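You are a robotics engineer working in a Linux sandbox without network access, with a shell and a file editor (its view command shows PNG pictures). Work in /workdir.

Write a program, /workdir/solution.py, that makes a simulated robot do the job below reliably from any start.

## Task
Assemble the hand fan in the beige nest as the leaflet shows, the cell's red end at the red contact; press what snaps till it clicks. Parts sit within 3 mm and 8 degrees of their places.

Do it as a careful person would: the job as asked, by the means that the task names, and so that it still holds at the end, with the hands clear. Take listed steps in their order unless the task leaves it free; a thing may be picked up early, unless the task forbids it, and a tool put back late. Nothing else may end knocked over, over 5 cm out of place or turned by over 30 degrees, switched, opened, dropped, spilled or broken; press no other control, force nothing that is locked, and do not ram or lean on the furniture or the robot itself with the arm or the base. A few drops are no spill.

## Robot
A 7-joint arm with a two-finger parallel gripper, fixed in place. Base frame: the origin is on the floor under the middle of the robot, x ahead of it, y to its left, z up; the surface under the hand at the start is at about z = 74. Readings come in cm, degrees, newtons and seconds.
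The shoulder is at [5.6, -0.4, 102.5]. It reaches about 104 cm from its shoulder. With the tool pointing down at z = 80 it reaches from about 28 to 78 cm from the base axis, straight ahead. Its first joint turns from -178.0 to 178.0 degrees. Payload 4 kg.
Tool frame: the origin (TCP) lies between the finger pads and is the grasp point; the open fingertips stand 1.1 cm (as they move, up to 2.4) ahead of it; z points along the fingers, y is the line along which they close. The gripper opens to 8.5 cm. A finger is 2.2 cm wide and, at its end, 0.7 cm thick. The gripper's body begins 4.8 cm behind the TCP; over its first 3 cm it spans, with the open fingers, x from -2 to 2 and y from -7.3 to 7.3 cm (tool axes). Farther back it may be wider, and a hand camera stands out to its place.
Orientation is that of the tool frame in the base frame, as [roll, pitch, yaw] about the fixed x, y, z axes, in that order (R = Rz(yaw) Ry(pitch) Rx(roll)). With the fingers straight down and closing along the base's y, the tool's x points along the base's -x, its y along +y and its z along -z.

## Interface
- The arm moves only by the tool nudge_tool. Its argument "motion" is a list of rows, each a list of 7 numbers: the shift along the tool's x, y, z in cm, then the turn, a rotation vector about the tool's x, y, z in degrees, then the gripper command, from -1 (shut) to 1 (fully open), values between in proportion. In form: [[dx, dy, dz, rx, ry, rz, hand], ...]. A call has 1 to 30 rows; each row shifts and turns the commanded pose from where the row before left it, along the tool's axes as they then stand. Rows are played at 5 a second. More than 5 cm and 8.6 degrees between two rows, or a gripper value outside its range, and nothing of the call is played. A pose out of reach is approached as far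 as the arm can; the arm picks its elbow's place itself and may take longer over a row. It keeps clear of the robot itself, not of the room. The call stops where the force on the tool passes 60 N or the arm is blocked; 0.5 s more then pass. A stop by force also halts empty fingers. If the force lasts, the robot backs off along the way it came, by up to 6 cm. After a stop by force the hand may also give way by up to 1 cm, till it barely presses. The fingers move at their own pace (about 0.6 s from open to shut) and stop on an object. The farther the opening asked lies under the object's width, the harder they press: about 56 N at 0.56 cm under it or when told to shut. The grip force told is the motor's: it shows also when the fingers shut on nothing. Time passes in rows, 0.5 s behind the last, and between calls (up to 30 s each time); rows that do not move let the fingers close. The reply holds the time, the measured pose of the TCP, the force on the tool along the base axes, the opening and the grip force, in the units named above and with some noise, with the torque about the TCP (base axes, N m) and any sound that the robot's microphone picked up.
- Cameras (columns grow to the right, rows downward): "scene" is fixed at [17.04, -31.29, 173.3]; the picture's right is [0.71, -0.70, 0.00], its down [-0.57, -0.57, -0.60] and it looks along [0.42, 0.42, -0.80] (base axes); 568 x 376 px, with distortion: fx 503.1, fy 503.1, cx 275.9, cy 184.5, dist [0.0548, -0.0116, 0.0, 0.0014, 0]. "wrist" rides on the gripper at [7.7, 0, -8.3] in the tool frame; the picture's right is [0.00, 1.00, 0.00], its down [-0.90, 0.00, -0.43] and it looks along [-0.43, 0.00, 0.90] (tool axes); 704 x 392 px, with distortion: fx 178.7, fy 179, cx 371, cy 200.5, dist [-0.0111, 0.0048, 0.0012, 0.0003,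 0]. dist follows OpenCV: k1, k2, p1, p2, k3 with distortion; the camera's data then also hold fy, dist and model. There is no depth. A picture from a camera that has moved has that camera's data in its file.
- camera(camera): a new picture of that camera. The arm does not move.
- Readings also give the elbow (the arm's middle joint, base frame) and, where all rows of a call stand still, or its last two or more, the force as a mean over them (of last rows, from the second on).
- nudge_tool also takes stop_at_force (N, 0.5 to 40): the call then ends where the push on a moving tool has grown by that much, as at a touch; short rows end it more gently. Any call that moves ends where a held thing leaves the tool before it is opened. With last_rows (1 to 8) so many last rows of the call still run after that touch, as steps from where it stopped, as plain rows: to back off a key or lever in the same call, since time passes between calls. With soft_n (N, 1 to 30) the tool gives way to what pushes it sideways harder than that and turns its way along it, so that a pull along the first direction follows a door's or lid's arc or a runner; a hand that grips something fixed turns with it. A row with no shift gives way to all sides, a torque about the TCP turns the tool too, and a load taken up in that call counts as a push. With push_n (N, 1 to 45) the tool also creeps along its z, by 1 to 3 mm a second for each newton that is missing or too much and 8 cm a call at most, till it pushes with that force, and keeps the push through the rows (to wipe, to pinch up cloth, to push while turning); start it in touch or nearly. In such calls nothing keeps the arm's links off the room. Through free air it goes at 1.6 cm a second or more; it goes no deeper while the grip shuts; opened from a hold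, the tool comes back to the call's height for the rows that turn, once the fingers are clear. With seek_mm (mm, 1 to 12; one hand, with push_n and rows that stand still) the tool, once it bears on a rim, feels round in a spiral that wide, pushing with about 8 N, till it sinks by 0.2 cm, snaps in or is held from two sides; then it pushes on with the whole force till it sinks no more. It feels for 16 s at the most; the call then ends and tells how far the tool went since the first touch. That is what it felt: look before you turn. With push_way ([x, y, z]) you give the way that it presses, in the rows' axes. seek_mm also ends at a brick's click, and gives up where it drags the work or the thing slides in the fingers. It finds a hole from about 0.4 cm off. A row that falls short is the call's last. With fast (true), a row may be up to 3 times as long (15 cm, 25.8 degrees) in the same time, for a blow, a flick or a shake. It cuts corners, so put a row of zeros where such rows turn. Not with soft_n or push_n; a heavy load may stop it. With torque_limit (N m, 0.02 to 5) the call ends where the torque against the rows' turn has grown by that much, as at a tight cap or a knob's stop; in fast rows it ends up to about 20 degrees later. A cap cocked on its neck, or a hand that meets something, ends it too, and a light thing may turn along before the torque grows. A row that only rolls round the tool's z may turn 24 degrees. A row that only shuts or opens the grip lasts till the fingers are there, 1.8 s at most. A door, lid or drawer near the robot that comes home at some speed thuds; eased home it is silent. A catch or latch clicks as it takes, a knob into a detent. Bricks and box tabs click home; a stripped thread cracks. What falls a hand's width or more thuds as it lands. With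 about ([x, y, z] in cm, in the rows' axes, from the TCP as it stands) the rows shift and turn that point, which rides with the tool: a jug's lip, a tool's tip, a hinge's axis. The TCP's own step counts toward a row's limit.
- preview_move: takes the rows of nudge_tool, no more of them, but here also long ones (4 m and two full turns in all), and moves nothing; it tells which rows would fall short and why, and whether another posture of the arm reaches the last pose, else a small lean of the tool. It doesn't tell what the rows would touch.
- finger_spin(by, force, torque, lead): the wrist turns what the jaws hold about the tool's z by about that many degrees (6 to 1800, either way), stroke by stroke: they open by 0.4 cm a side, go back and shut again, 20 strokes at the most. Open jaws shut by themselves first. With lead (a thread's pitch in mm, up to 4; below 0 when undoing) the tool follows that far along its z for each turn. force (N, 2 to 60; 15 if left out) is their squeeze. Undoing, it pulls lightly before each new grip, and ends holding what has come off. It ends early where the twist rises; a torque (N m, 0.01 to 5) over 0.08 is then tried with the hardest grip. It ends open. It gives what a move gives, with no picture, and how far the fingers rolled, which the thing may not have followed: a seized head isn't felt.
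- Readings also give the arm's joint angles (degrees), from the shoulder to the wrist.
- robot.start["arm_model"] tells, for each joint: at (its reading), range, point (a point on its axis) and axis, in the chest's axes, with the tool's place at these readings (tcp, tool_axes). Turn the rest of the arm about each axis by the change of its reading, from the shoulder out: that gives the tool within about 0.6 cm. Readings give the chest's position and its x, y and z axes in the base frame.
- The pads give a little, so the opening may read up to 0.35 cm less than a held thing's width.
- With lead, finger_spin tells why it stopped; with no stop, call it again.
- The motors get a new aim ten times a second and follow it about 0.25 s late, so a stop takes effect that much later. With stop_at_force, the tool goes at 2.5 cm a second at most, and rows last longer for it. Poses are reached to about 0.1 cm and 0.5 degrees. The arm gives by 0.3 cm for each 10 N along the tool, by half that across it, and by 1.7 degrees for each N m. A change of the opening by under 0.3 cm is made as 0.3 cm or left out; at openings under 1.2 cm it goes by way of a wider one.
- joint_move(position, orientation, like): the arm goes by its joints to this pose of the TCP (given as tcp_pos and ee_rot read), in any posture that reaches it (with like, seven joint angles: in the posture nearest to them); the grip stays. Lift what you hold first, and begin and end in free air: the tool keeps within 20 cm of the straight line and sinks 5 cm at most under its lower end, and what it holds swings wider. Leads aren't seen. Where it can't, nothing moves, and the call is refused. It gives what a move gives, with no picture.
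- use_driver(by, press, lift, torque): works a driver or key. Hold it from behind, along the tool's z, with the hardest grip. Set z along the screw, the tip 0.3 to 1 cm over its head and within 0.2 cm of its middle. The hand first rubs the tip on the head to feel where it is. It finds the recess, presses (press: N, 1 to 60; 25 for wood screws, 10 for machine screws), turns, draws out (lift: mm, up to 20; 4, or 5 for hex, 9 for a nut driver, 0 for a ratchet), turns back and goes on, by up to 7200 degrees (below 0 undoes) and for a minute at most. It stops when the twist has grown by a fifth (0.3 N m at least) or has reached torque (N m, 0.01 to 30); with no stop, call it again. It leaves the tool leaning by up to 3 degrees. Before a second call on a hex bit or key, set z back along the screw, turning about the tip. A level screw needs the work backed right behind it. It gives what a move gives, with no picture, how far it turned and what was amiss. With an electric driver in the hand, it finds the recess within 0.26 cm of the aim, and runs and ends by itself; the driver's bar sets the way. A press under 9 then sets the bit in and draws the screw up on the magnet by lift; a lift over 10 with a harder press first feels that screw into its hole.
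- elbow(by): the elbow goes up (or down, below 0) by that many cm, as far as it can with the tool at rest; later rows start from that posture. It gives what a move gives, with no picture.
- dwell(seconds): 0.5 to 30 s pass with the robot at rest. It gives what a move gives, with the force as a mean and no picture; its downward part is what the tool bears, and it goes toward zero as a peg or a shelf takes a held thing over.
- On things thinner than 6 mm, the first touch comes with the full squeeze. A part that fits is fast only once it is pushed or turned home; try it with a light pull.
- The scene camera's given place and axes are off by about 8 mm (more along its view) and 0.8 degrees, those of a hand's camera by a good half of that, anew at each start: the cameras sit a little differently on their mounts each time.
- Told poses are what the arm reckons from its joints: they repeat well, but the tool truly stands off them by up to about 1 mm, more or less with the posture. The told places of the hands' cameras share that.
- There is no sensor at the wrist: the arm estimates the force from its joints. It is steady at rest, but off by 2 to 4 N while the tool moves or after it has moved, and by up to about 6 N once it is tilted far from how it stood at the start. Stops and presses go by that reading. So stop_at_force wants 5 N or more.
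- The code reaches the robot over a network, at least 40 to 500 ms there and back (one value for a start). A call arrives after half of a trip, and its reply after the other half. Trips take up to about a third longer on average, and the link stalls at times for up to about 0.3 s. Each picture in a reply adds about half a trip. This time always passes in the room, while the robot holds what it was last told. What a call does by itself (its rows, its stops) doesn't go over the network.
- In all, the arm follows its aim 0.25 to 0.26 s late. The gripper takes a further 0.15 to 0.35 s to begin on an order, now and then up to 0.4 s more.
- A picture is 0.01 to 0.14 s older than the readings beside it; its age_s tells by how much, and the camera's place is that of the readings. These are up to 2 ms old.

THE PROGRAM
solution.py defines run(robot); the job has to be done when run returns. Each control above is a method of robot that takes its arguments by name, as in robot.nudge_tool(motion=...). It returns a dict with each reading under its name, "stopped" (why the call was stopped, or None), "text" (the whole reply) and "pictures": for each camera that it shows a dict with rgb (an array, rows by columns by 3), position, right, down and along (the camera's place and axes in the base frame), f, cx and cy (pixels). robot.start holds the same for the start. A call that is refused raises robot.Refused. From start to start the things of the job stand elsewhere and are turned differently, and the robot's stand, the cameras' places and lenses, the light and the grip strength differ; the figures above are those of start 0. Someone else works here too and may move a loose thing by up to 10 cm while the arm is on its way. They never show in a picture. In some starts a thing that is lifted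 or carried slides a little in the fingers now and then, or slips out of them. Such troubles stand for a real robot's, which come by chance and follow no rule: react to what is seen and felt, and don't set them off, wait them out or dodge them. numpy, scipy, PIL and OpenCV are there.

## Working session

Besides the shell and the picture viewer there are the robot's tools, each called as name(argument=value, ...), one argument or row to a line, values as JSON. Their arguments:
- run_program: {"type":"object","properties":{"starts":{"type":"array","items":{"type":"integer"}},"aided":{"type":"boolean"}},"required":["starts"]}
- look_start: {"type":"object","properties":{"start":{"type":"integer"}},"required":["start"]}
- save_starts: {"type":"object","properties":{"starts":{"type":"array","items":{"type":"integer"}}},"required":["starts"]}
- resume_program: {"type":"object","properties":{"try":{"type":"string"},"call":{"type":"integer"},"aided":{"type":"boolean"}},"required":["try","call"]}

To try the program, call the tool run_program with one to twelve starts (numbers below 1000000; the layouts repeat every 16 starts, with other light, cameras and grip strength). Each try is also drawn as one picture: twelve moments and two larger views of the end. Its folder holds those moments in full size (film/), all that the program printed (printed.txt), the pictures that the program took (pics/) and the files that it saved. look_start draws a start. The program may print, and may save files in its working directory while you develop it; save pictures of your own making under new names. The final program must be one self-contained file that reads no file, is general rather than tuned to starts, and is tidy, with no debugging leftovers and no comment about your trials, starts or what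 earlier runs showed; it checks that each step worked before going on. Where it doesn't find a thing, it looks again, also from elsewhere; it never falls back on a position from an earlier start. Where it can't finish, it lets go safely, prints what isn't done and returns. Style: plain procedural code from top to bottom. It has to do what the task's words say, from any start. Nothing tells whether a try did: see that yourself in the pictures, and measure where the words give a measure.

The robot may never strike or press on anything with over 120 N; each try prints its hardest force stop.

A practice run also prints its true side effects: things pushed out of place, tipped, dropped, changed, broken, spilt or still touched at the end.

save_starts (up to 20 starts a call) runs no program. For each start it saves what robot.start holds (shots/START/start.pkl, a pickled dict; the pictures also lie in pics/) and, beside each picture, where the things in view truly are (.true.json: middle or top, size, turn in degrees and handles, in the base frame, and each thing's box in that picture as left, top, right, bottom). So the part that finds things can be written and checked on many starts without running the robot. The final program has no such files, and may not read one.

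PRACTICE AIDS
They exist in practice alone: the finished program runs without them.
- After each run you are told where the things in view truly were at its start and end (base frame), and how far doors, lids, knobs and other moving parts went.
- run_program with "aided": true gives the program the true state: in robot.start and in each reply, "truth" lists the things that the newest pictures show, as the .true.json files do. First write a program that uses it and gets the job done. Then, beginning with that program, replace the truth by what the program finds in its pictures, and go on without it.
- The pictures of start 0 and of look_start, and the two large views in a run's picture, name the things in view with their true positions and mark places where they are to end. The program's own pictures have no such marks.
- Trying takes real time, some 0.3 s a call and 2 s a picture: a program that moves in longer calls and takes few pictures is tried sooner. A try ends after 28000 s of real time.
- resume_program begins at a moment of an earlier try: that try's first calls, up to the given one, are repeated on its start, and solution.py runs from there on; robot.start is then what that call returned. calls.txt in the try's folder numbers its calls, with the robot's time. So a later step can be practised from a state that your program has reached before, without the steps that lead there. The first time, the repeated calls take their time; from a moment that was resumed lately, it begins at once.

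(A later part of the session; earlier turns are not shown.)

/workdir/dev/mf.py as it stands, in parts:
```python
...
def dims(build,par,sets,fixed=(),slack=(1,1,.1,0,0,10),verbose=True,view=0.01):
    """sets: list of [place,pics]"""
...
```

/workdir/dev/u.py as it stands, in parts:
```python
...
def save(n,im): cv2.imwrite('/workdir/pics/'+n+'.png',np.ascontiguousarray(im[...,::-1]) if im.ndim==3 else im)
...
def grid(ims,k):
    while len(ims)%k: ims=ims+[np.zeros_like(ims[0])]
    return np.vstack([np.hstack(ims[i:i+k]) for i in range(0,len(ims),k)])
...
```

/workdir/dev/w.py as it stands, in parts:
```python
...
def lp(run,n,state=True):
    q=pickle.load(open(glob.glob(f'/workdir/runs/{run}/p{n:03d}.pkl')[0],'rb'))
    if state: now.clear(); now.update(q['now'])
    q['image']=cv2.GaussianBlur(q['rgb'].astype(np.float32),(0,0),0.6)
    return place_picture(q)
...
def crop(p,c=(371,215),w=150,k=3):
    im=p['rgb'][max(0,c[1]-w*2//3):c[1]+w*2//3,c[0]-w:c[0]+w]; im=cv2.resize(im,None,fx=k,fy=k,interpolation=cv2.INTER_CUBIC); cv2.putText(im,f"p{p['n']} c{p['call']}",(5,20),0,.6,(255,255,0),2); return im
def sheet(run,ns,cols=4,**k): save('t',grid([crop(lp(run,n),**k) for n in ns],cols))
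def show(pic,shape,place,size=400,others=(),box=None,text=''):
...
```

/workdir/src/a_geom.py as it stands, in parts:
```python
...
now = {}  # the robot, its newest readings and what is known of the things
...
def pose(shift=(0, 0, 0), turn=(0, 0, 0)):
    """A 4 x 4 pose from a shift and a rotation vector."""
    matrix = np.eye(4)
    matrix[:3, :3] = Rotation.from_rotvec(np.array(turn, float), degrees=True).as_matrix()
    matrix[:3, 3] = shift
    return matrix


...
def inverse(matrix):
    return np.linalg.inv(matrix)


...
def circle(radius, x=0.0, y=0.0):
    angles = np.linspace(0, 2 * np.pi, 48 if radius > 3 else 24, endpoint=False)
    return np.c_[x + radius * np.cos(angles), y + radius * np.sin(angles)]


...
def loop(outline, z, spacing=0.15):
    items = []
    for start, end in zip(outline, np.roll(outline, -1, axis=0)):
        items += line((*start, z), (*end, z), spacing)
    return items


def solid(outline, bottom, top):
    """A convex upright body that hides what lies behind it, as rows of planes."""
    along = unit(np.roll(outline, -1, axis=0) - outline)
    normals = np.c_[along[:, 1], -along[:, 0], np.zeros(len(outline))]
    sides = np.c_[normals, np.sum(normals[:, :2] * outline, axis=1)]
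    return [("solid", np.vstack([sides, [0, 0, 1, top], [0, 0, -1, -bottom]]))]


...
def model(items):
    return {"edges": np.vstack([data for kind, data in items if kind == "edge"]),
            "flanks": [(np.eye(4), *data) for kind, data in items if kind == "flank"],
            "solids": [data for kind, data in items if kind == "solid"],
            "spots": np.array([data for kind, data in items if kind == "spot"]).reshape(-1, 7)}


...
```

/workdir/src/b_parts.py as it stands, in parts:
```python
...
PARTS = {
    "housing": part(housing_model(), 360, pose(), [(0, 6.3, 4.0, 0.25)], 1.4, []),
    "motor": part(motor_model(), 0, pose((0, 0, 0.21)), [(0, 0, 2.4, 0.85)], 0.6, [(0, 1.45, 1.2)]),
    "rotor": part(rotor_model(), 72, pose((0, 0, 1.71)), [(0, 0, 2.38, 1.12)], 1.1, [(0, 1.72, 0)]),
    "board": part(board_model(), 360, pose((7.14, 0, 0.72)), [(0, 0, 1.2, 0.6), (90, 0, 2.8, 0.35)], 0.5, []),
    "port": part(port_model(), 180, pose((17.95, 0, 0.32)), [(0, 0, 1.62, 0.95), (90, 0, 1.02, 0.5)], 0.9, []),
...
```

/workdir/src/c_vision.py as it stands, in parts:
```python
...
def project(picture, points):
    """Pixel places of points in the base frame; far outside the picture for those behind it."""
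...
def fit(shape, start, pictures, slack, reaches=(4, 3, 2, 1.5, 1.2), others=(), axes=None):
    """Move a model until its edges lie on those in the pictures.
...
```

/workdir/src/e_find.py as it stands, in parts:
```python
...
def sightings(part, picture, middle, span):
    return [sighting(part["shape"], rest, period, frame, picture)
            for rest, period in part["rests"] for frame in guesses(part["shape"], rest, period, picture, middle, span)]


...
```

```bash
cd /workdir && grep -v "down" runs/014_start22/log.txt | cut -c1-170
```

```text
[c291 p88] ===== cover
[c291 p88] plan cover True 0.99 -59.95 [-0. -0.]
[c293 p89] seen cover True 0.88 [41.377 -3.216 74.875] [-0.038 -0.105  0.   ]
[c297 p90] gripped 4.0 31.0 0.88 [-0.076 -0.009  0.   ] [-0.595  0.029  2.757] [ 0.     0.    -0.103]
[c299 p91]   held 0.83 [-0.    -0.001] -0.03 base 0.74 [-0.04  -0.009] -0.09 err [0.008 0.028 2.147] 0.1
[c301 p92]   held 0.82 [0.002 0.   ] -0.05 base 0.77 [0.032 0.012] -0.04 err [-0.097 -0.01   1.782] 0.2
[c303 p93]   held 0.79 [-0.    -0.001] 0.03 base 0.73 [0.003 0.005] -0.01 err [ 0.031 -0.001  1.792] 0.2
[c304 p93]     touch [12.07 -0.05  1.16] F [0.0, 1.0, 0.6] w 4.0 stop
[c305 p93]     push [12.06 -0.03  1.14] F [-1.1, -0.4, 10.0] w 4.0 
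[c308 p94]     opened [12.64 -0.01  1.86] F [0.1, 0.4, 1.1] w 4.52 
[c313 p96] SEATED cover 0.65 0.74 [11.975  0.088  1.178] [ 3.2 -0.2  0.4] TRUE [11.9  -0.02  2.03] foot 1.13 yaw -90.0 tilt 0
[c315 p96]     tips [12.64  0.04  2.87] F [-0.4, -0.2, 1.9] w 0.0 stop
[c316 p96]     push12 [12.64  0.05  2.83] F [-1.9, -0.5, 12.2] w 0.0 
[c317 p96]     push20 [12.63  0.08  2.78] F [-2.0, -0.3, 21.0] w 0.0 
[c318 p96]       !! heard: snap
[c318 p96]     push28 [12.65  0.02  2.69] F [-4.4, 0.2, 29.3] w 0.0 
[c319 p96]     push36 [12.65  0.03  2.68] F [-6.7, 0.1, 37.0] w 0.0 
[c320 p96]     push45 [12.64  0.02  2.67] F [-8.3, 0.7, 46.1] w 0.0 
[c325 p98] SEATED cover 0.63 0.77 [12.03  -0.103  0.965] [-1.1  0.6 -0.4] TRUE [11.91 -0.15  1.93] foot 1.03 yaw -90.0 tilt 0
[c325 p98] ===== key
[c325 p98] plan key False 1.76 -73.2 [-0. -0.]
[c327 p99] seen key True 0.45 [ 41.245 -25.141  74.79 ] [ 0.128 -0.575  0.2  ]
[c331 p100] gripped 0.68 0.0 0.36 [ 0.084 -0.008  0.   ] [0.058 0.122 3.587] [0. 0. 0.]
[c333 p101]   held 0.4 [ 0.    -0.033] -0.0 base 0.84 [-0.016  0.036] -0.11 err [-0.005 -0.079  1.528] -144.9
[c335 p102]   held 0.44 [ 0.003 -0.048] -0.0 base 0.72 [0.023 0.024] 0.09 err [ 0.11  -0.001  1.278] -145.0
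[c337 p103]   held 0.56 [ 0.001 -0.009] -0.0 base 0.69 [0.001 0.006] 0.02 err [0.119 0.004 1.289] -145.1
[c338 p103]     touch [8.05 0.01 1.58] F [0.3, 0.4, 1.7] w 0.68 stop
[c339 p103]     push [8.04 0.02 1.56] F [-2.4, -0.1, 10.6] w 0.72 
[c342 p104]     opened [ 8.02 -0.1   2.78] F [0.7, 0.4, 1.0] w 1.08 
[c347 p106] SEATED key 0.68 0.65 [ 7.944 -0.02   1.323] [   0.3   -1.1 -145.1] TRUE [ 37.41 -13.18  -0.57] foot -1.27 yaw 22.0 tilt 90
[c349 p106]     tips [ 7.95 -0.    2.74] F [2.0, 0.2, 1.5] w 0.0 
[c350 p106]     push12 [ 7.95 -0.01  2.72] F [0.7, 0.4, 11.8] w 0.0 
[c351 p106]     push20 [ 7.95 -0.01  2.71] F [-1.7, 0.0, 19.3] w 0.0 
[c352 p106]     push28 [ 7.95 -0.    2.7 ] F [-3.2, -1.1, 28.5] w 0.0 
[c353 p106]     push36 [7.94 0.01 2.69] F [-4.9, -0.4, 36.1] w 0.0 
[c354 p106]     push45 [7.94 0.01 2.69] F [-6.7, -1.4, 47.2] w 0.0 
[c359 p108] SEATED key 0.75 0.67 [ 7.946 -0.025  1.266] [   0.8   -1.1 -145.1] TRUE [ 37.35 -13.23  -0.57] foot -1.27 yaw 22.0 tilt 90
[c359 p108] ===== knob
[c359 p108] plan knob False 1.77 -24.97 [-0. -0.]
[c361 p109] seen knob True 0.75 [ 43.756 -13.941  74.7  ] [ 0.055 -0.03   0.   ]
[c365 p110] gripped 1.4 33.8 0.76 [-0.113  0.031  0.   ] [-1.087  0.094  1.88 ] [-0.353  0.     0.   ]
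[c365 p110] lay at [ 41.135 -12.022  74.7  ] -80.0 [-0.107 -0.013]
[c367 p110]     laid [ 24.64 -12.82  -0.49] F [0.8, 0.3, 0.8] w 1.4 stop
[c370 p111] plan knob False 1.77 -79.93 [-0. -0.]
[c372 p112] seen knob True 0.76 [ 41.324 -13.006  74.7  ] [ 0.016 -0.009  0.   ]
[c376 p114] bore 0.74 {1: 0.4888724, -1: 0.13368154} [0.035 0.013 0.   ] 100.49
[c381 p115] gripped 1.4 31.0 0.75 [-0.004  0.041 -0.008] [0.21  0.067 3.565] [-0.024  0.    -0.   ]
[c381 p115] lay at [ 40.315 -15.456  74.   ] -24.0 [-27.163  12.353]
[c383 p115]     laid [ 28.15 -13.74  -1.15] F [0.1, -0.1, 0.9] w 1.4 stop
[c386 p116] plan knob True 2.97 -24.0 [-0. -0.]
[c389 p117] seen knob True 0.69 [ 40.293 -15.416  74.99 ] [-0.022  0.04   0.   ]
[c393 p118] gripped 1.4 31.2 0.38 [ 0.162  0.022 -0.001] [ 0.215 -0.01   3.792] [0. 0. 0.]
[c395 p119]   held 0.61 [0.029 0.006] -0.0 base 0.82 [-0.019  0.001] -0.04 err [-0.044 -0.021  2.15 ] -155.8
[c397 p120]   held 0.43 [ 0.023 -0.005] 0.0 base 0.8 [-0.021  0.025] 0.03 err [0.038 0.079 1.848] -155.9
[c399 p121]   held 0.62 [ 0.043 -0.022] 0.0 base 0.78 [ 0.016 -0.013] -0.02 err [0.032 0.013 1.722] -155.9
[c400 p121]     touch [6.34 0.01 1.84] F [0.0, 0.6, 1.5] w 1.4 stop
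[c401 p121]     push [6.32 0.07 1.77] F [-1.7, 2.0, 10.1] w 1.4 
[c404 p122]     opened [ 6.5  -0.07  3.23] F [0.7, 0.6, 0.7] w 1.88 
[c409 p124] SEATED knob 0.71 0.52 [ 6.217 -0.003  2.025] [  -2.4    0.3 -155.9] TRUE [ 6.32 -0.16  2.83] foot 1.83 yaw 104.0 tilt 0
[c411 p124]     tips [ 6.34 -0.02  3.81] F [0.5, 0.4, 2.6] w 0.0 stop
[c412 p124]     push12 [6.3  0.06 3.77] F [-0.7, -0.1, 12.7] w 0.0 
[c413 p124]       !! heard: snap
[c413 p124]     push20 [6.27 0.06 3.66] F [-2.6, -0.9, 20.7] w 0.0 
[c414 p124]     push28 [6.26 0.09 3.65] F [-4.1, -0.1, 28.0] w 0.0 
[c415 p124]     push36 [6.25 0.12 3.63] F [-4.8, 0.1, 36.5] w 0.0 
[c416 p124]     push45 [6.23 0.12 3.62] F [-5.9, -0.3, 46.8] w 0.0 
[c421 p126] SEATED knob 0.73 0.49 [6.351 0.036 1.738] [  -0.7    0.7 -155.9] TRUE [ 6.22 -0.07  2.73] foot 1.73 yaw 104.0 tilt 0
[c421 p126] ===== grille
[c421 p126] plan grille False 2.72 38.88 [23.355 18.83 ]
[c423 p127] seen grille True 0.68 [71.127 52.797 75.08 ] [-0.002 -0.036  0.   ]
[c427 p128] gripped 2.6 41.2 0.85 [0.079 0.037 0.045] [-1.582  0.026  3.688] [0. 0. 0.]
[c427 p128] lay at [53.095 39.853 74.   ] 40.0 [22.993 19.279]
[c429 p128]     laid [-27.19  -0.6   -1.17] F [0.7, 1.2, 1.8] w 2.6 stop
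[c432 p129] plan grille True 3.14 40.0 [ 0. -0.]
[c434 p130] seen grille True 0.65 [53.131 39.959 75.08 ] [0.036 0.106 0.   ]
[c438 p131] gripped 2.6 41.6 0.87 [-0.009 -0.028 -0.   ] [-0.015  0.012  3.869] [0. 0. 0.]
[c440 p132]   held 0.84 [ 0.031 -0.025] 0.0 base 0.79 [-0.015 -0.013] -0.09 err [ 0.019 -0.005  0.904] 139.8
[c442 p133]   held 0.81 [-0.002 -0.013] -0.0 base 0.8 [-0.025  0.009] 0.04 err [0.018 0.002 0.705] 140.3
[c443 p133]     touch [0.06 0.   2.73] F [0.9, 0.4, 2.0] w 2.56 stop
[c444 p133]     push [0.05 0.03 2.72] F [1.0, 0.2, 10.5] w 2.56 
[c447 p134]     opened [-0.   -0.06  4.34] F [0.7, 1.1, 2.1] w 3.0 
[c452 p136] SEATED grille 0.79 0.64 [ 0.007 -0.001  2.629] [  2.9  -1.1 140.2] TRUE [-0.04 -0.12  3.83] foot 2.73 yaw 37.0 tilt 0
[c454 p136]     tips [-0.04 -0.02  4.87] F [0.3, 0.6, 1.3] w 0.0 stop
[c455 p136]     push12 [-0.06  0.04  4.85] F [-1.8, 0.2, 13.2] w 0.0 
[c456 p136]     push20 [-0.07  0.05  4.84] F [-2.4, 0.0, 21.6] w 0.0 
[c457 p136]       !! heard: snap
[c457 p136]     push28 [-0.04  0.02  4.73] F [-3.9, -0.8, 29.2] w 0.0 
[c458 p136]     push36 [-0.04  0.03  4.72] F [-5.2, -0.4, 36.3] w 0.0 
[c459 p136]     push45 [-0.04  0.03  4.72] F [-7.4, -2.0, 46.8] w 0.0 
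[c464 p138] SEATED grille 0.75 0.62 [-0.016  0.042  2.533] [  2.8  -1.1 140.2] TRUE [-0.04 -0.1   3.73] foot 2.63 yaw 37.0 tilt 0
[c464 p138] ===== cap
[c464 p138] plan cap True 0.4 -59.65 [-0. -0.]
[c466 p139] seen cap True 0.6 [ 53.326 -12.535  74.575] [-0.047 -0.044  0.   ]
[c470 p140] gripped 3.28 30.5 0.67 [-0.067  0.013 -0.   ] [-0.014  0.015  2.589] [0. 0. 0.]
[c472 p141]   held 0.9 [0.019 0.033] 0.0 base 0.74 [-0.025  0.019] 0.01 err [ 0.024 -0.02   1.409] -120.0
[c474 p142]   held 0.88 [0.008 0.022] -0.0 base 0.77 [-0.007  0.012] 0.06 err [-0.008  0.016  1.141] -120.1
[c475 p142]     touch [-0.06 -0.04  3.96] F [0.4, 1.5, 0.0] w 3.28 stop
[c476 p142]     push [-0.06  0.05  3.92] F [-0.8, 1.8, 10.1] w 3.28 
[c479 p143]     opened [-0.   -0.03  4.36] F [-0.4, 0.7, 0.9] w 3.8 
[c484 p145] SEATED cap 0.67 0.81 [0.025 0.007 4.034] [   1.    -1.7 -120.1] TRUE [-0.03 -0.1   4.53] foot 3.93 yaw 66.0 tilt 0
[c486 p145]     tips [0.01 0.04 5.11] F [0.3, 1.6, 0.5] w 0.0 stop
[c487 p145]     push12 [-0.01  0.05  5.06] F [-1.4, 1.2, 12.2] w 0.0 
[c488 p145]     push20 [0.01 0.08 5.06] F [-2.7, 1.7, 19.9] w 0.0 
[c489 p145]       !! heard: snap
[c489 p145]     push28 [0.01 0.02 4.94] F [-5.2, -0.3, 29.7] w 0.0 
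[c490 p145]     push36 [0.01 0.02 4.94] F [-6.2, -1.5, 36.7] w 0.0 
[c491 p145]     push45 [0.01 0.02 4.93] F [-9.0, -1.7, 47.2] w 0.0 
[c496 p147] SEATED cap 0.7 0.74 [ 0.014 -0.022  3.921] [   1.    -2.2 -120.1] TRUE [-0.04 -0.08  4.43] foot 3.83 yaw 66.0 tilt 0
[c496 p147] ===== end
```

```bash
cd /workdir; cat > /tmp/a.py <<'E'
exec(open('/workdir/dev/w.py').read())
def z(p,pt,w=44,S=330):
    c=project(p,np.array(pt,float)); k=S/w; M=np.array([[k,0,S/2-k*c[0]],[0,k,S/2-k*c[1]]])
    im=cv2.warpAffine(np.ascontiguousarray(p['rgb']),M,(S,S),flags=cv2.INTER_LANCZOS4); im=(255*(im/255)**.75).astype(np.uint8); cv2.putText(im,f"p{p['n']}",(4,16),0,.5,(255,255,0),1); return im
ims=[]
for n,pt,w in ((99,(41.1,-24.5,74.6),40),(109,(43.7,-13.9,74.7),40),(113,(41.3,-13,74.7),50),(114,(41.3,-13,74.7),50),(115,(41.3,-13,74.7),60),(116,(40.3,-15.4,75),60),(117,(40.3,-15.4,75),40),(118,(40.3,-15.4,75),50),(121,(53.9,6.6,79.5),70),(122,(53.9,6.6,78),70),(125,(53.9,6,78),70),(147,(53.9,8,78),200)):
    ims.append(z(lp('014_start22',n),pt,w))
save('t',grid(ims,4))
E
python3 /tmp/a.py
```

```text
(no output)
```

View /workdir/pics/t.png

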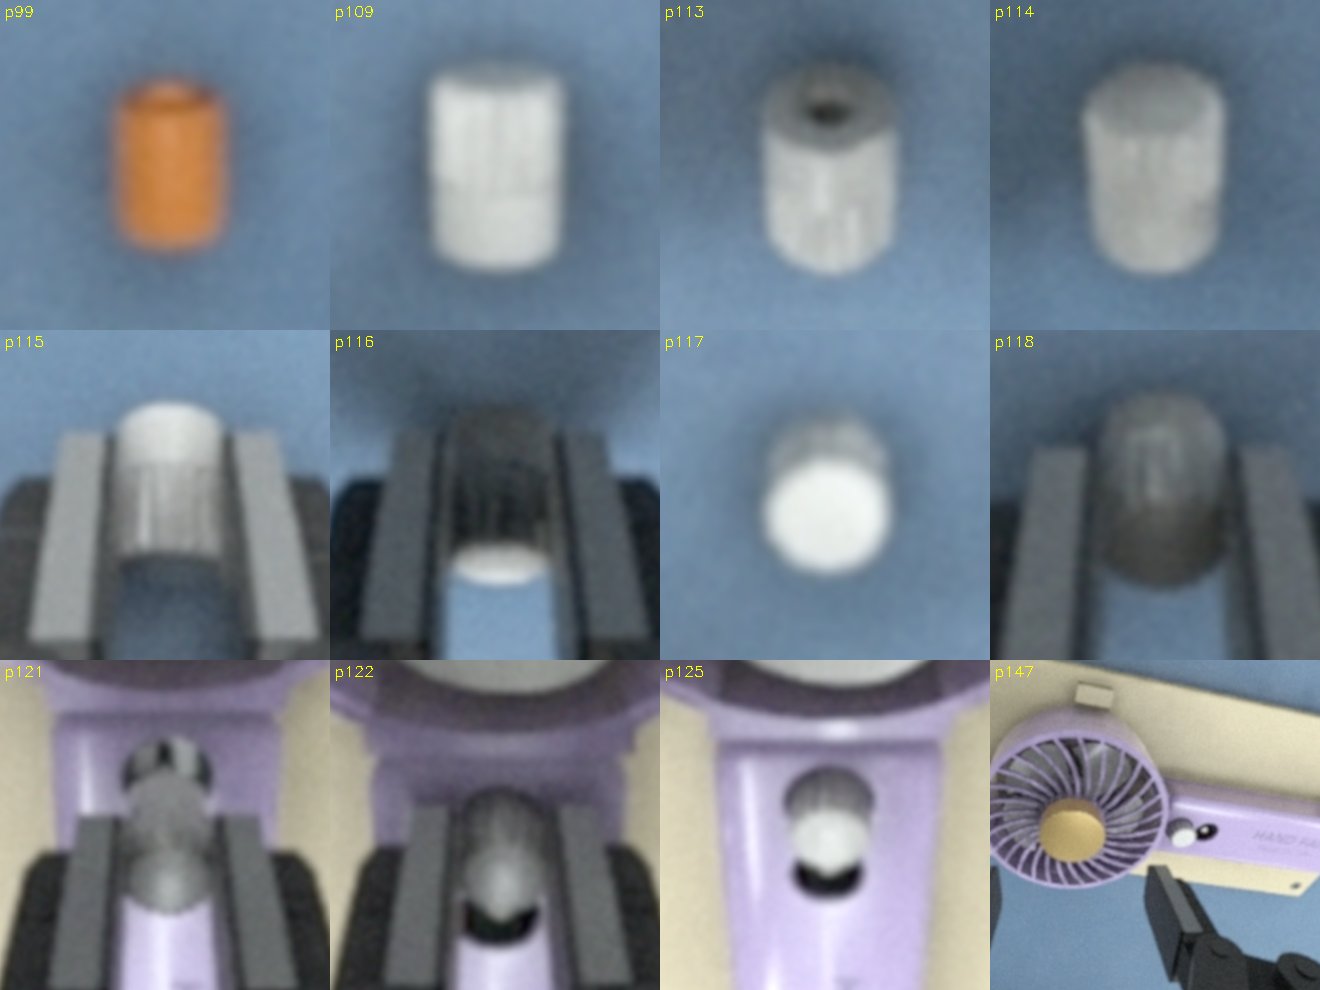

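```bash
cd /workdir && cat > /tmp/a.py <<'E'
exec(open('/workdir/dev/w.py').read())
p=lp('014_start22',99); ims=[]
print(now['things']['key']['place'][:3,3],now['things']['key']['quality'])
for s in sightings(PARTS['key'],p,p['pose'][:2,3],20):
    print(s['place'][:3,3],s['place'][:3,2],s['quality'],fit(PARTS['key']['shape'],s['place'],[p],(.01,.01,0,0,0,0),(1.2,))[1])
    if s['quality']>0.1: ims.append(show(p,PARTS['key']['shape'],s['place'],330))
ims.append(show(p,PARTS['key']['shape'],fit(PARTS['key']['shape'],now['things']['key']['place'],[p],(.3,.3,0,0,0,5))[0],330))
p=lp('014_start22',118); sh=PARTS['knob']['shape']; pl=now['things']['knob']['place']
ims.append(show(lp('014_start22',117,0),sh,pl,330)); ims.append(show(p,sh,pl,330))
T=inverse(p['tool'])@pl
for n in (119,120,121,122): q=lp('014_start22',n); ims.append(show(q,sh,q['tool']@pose((0,-.02,0))@T,330))
save('t',grid(ims,5))
E
python3 /tmp/a.py
```

```text
[ 41.345 -25.323  74.59 ] 0.7725714285714288
[ 41.245 -25.141  74.   ] [0. 0. 1.] 0.45420668267306924 0.6785714285714286
[ 40.999 -24.407  74.   ] [0. 0. 1.] 0.38195099786795295 0.7352941176470589
[ 40.492 -24.671  74.59 ] [0.962 0.274 0.   ] 0.1477831045751634 0.42
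[ 41.403 -25.554  74.59 ] [-0.332  0.943  0.   ] 0.35030087656953324 0.5970149253731343
```

View /workdir/pics/t.png

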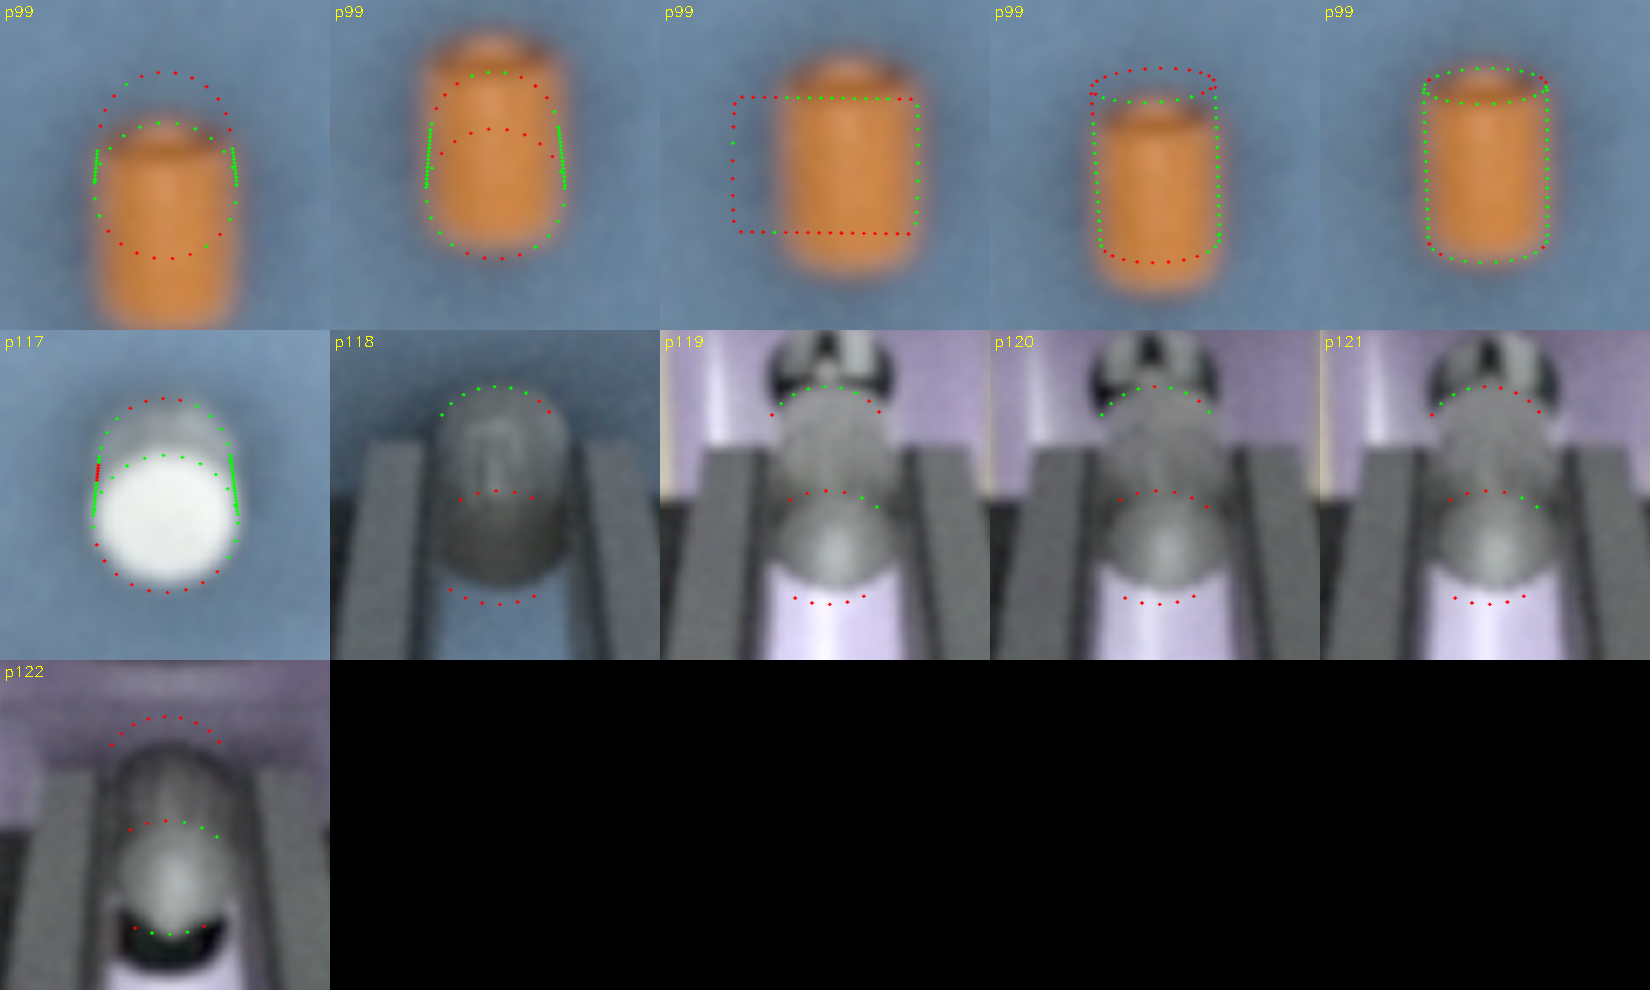

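```bash
cd /workdir && cat > /tmp/a.py <<'E'
exec(open('/workdir/dev/w.py').read())
import mf
def b(r,L,rt,rf,zf): return model(solid(circle(r-.06),zf,L-.02)+loop(circle(rt),L)+loop(circle(rf),zf)+[("flank",(0,0,r,.15,L-.15))])
R='014_start22'
P=lambda *n:[lp(R,k) for k in n]
lp(R,115); ly=now['things']['knob']['place']; lp(R,118); up=now['things']['knob']['place']; lp(R,126); se=now['housing']@pose((6.29,0,1.71))
par=dict(r=.7,L=1.95,rt=.64,rf=.66,zf=0.0)
mf.dims(b,par,[[ly,P(112,113,114)]],fixed=('zf',),slack=(1,1,0,0,0,5))
mf.dims(b,par,[[up,P(117,118)]],fixed=('zf',),slack=(1,1,0,0,0,0))
def b2(L,rt): return model(loop(circle(rt),L))
for ns,z in (((123,124),1.81),((125,126),1.71)): mf.dims(b2,dict(L=1.95,rt=.64),[[now['housing']@pose((6.29,0,z)),P(*ns)]],slack=(1,1,0,0,0,0))
print(up[:3,3],se[:3,3])
E
python3 /tmp/a.py
```

```text
r=0.708 L=1.949 rt=0.565 rf=0.723 zf=0.000 | dv [0.004 0.001 0.   ] med 0.19 [(array([ 41.161, -12.051,  74.7  ]), 99.92)]
r=0.651 L=1.826 rt=0.657 rf=0.695 zf=0.000 | dv [0. 0. 0.] med 0.14 [(array([ 40.296, -15.437,  74.   ]), 0.0)]
L=2.018 rt=0.609 | dv [0.    0.001 0.   ] med 0.25 [(array([53.924,  6.317, 76.98 ]), -89.71)]
L=2.012 rt=0.622 | dv [0. 0. 0.] med 0.15 [(array([53.963,  6.433, 76.88 ]), -89.73)]
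[ 40.293 -15.416  74.   ] [53.96   6.432 76.88 ]
```

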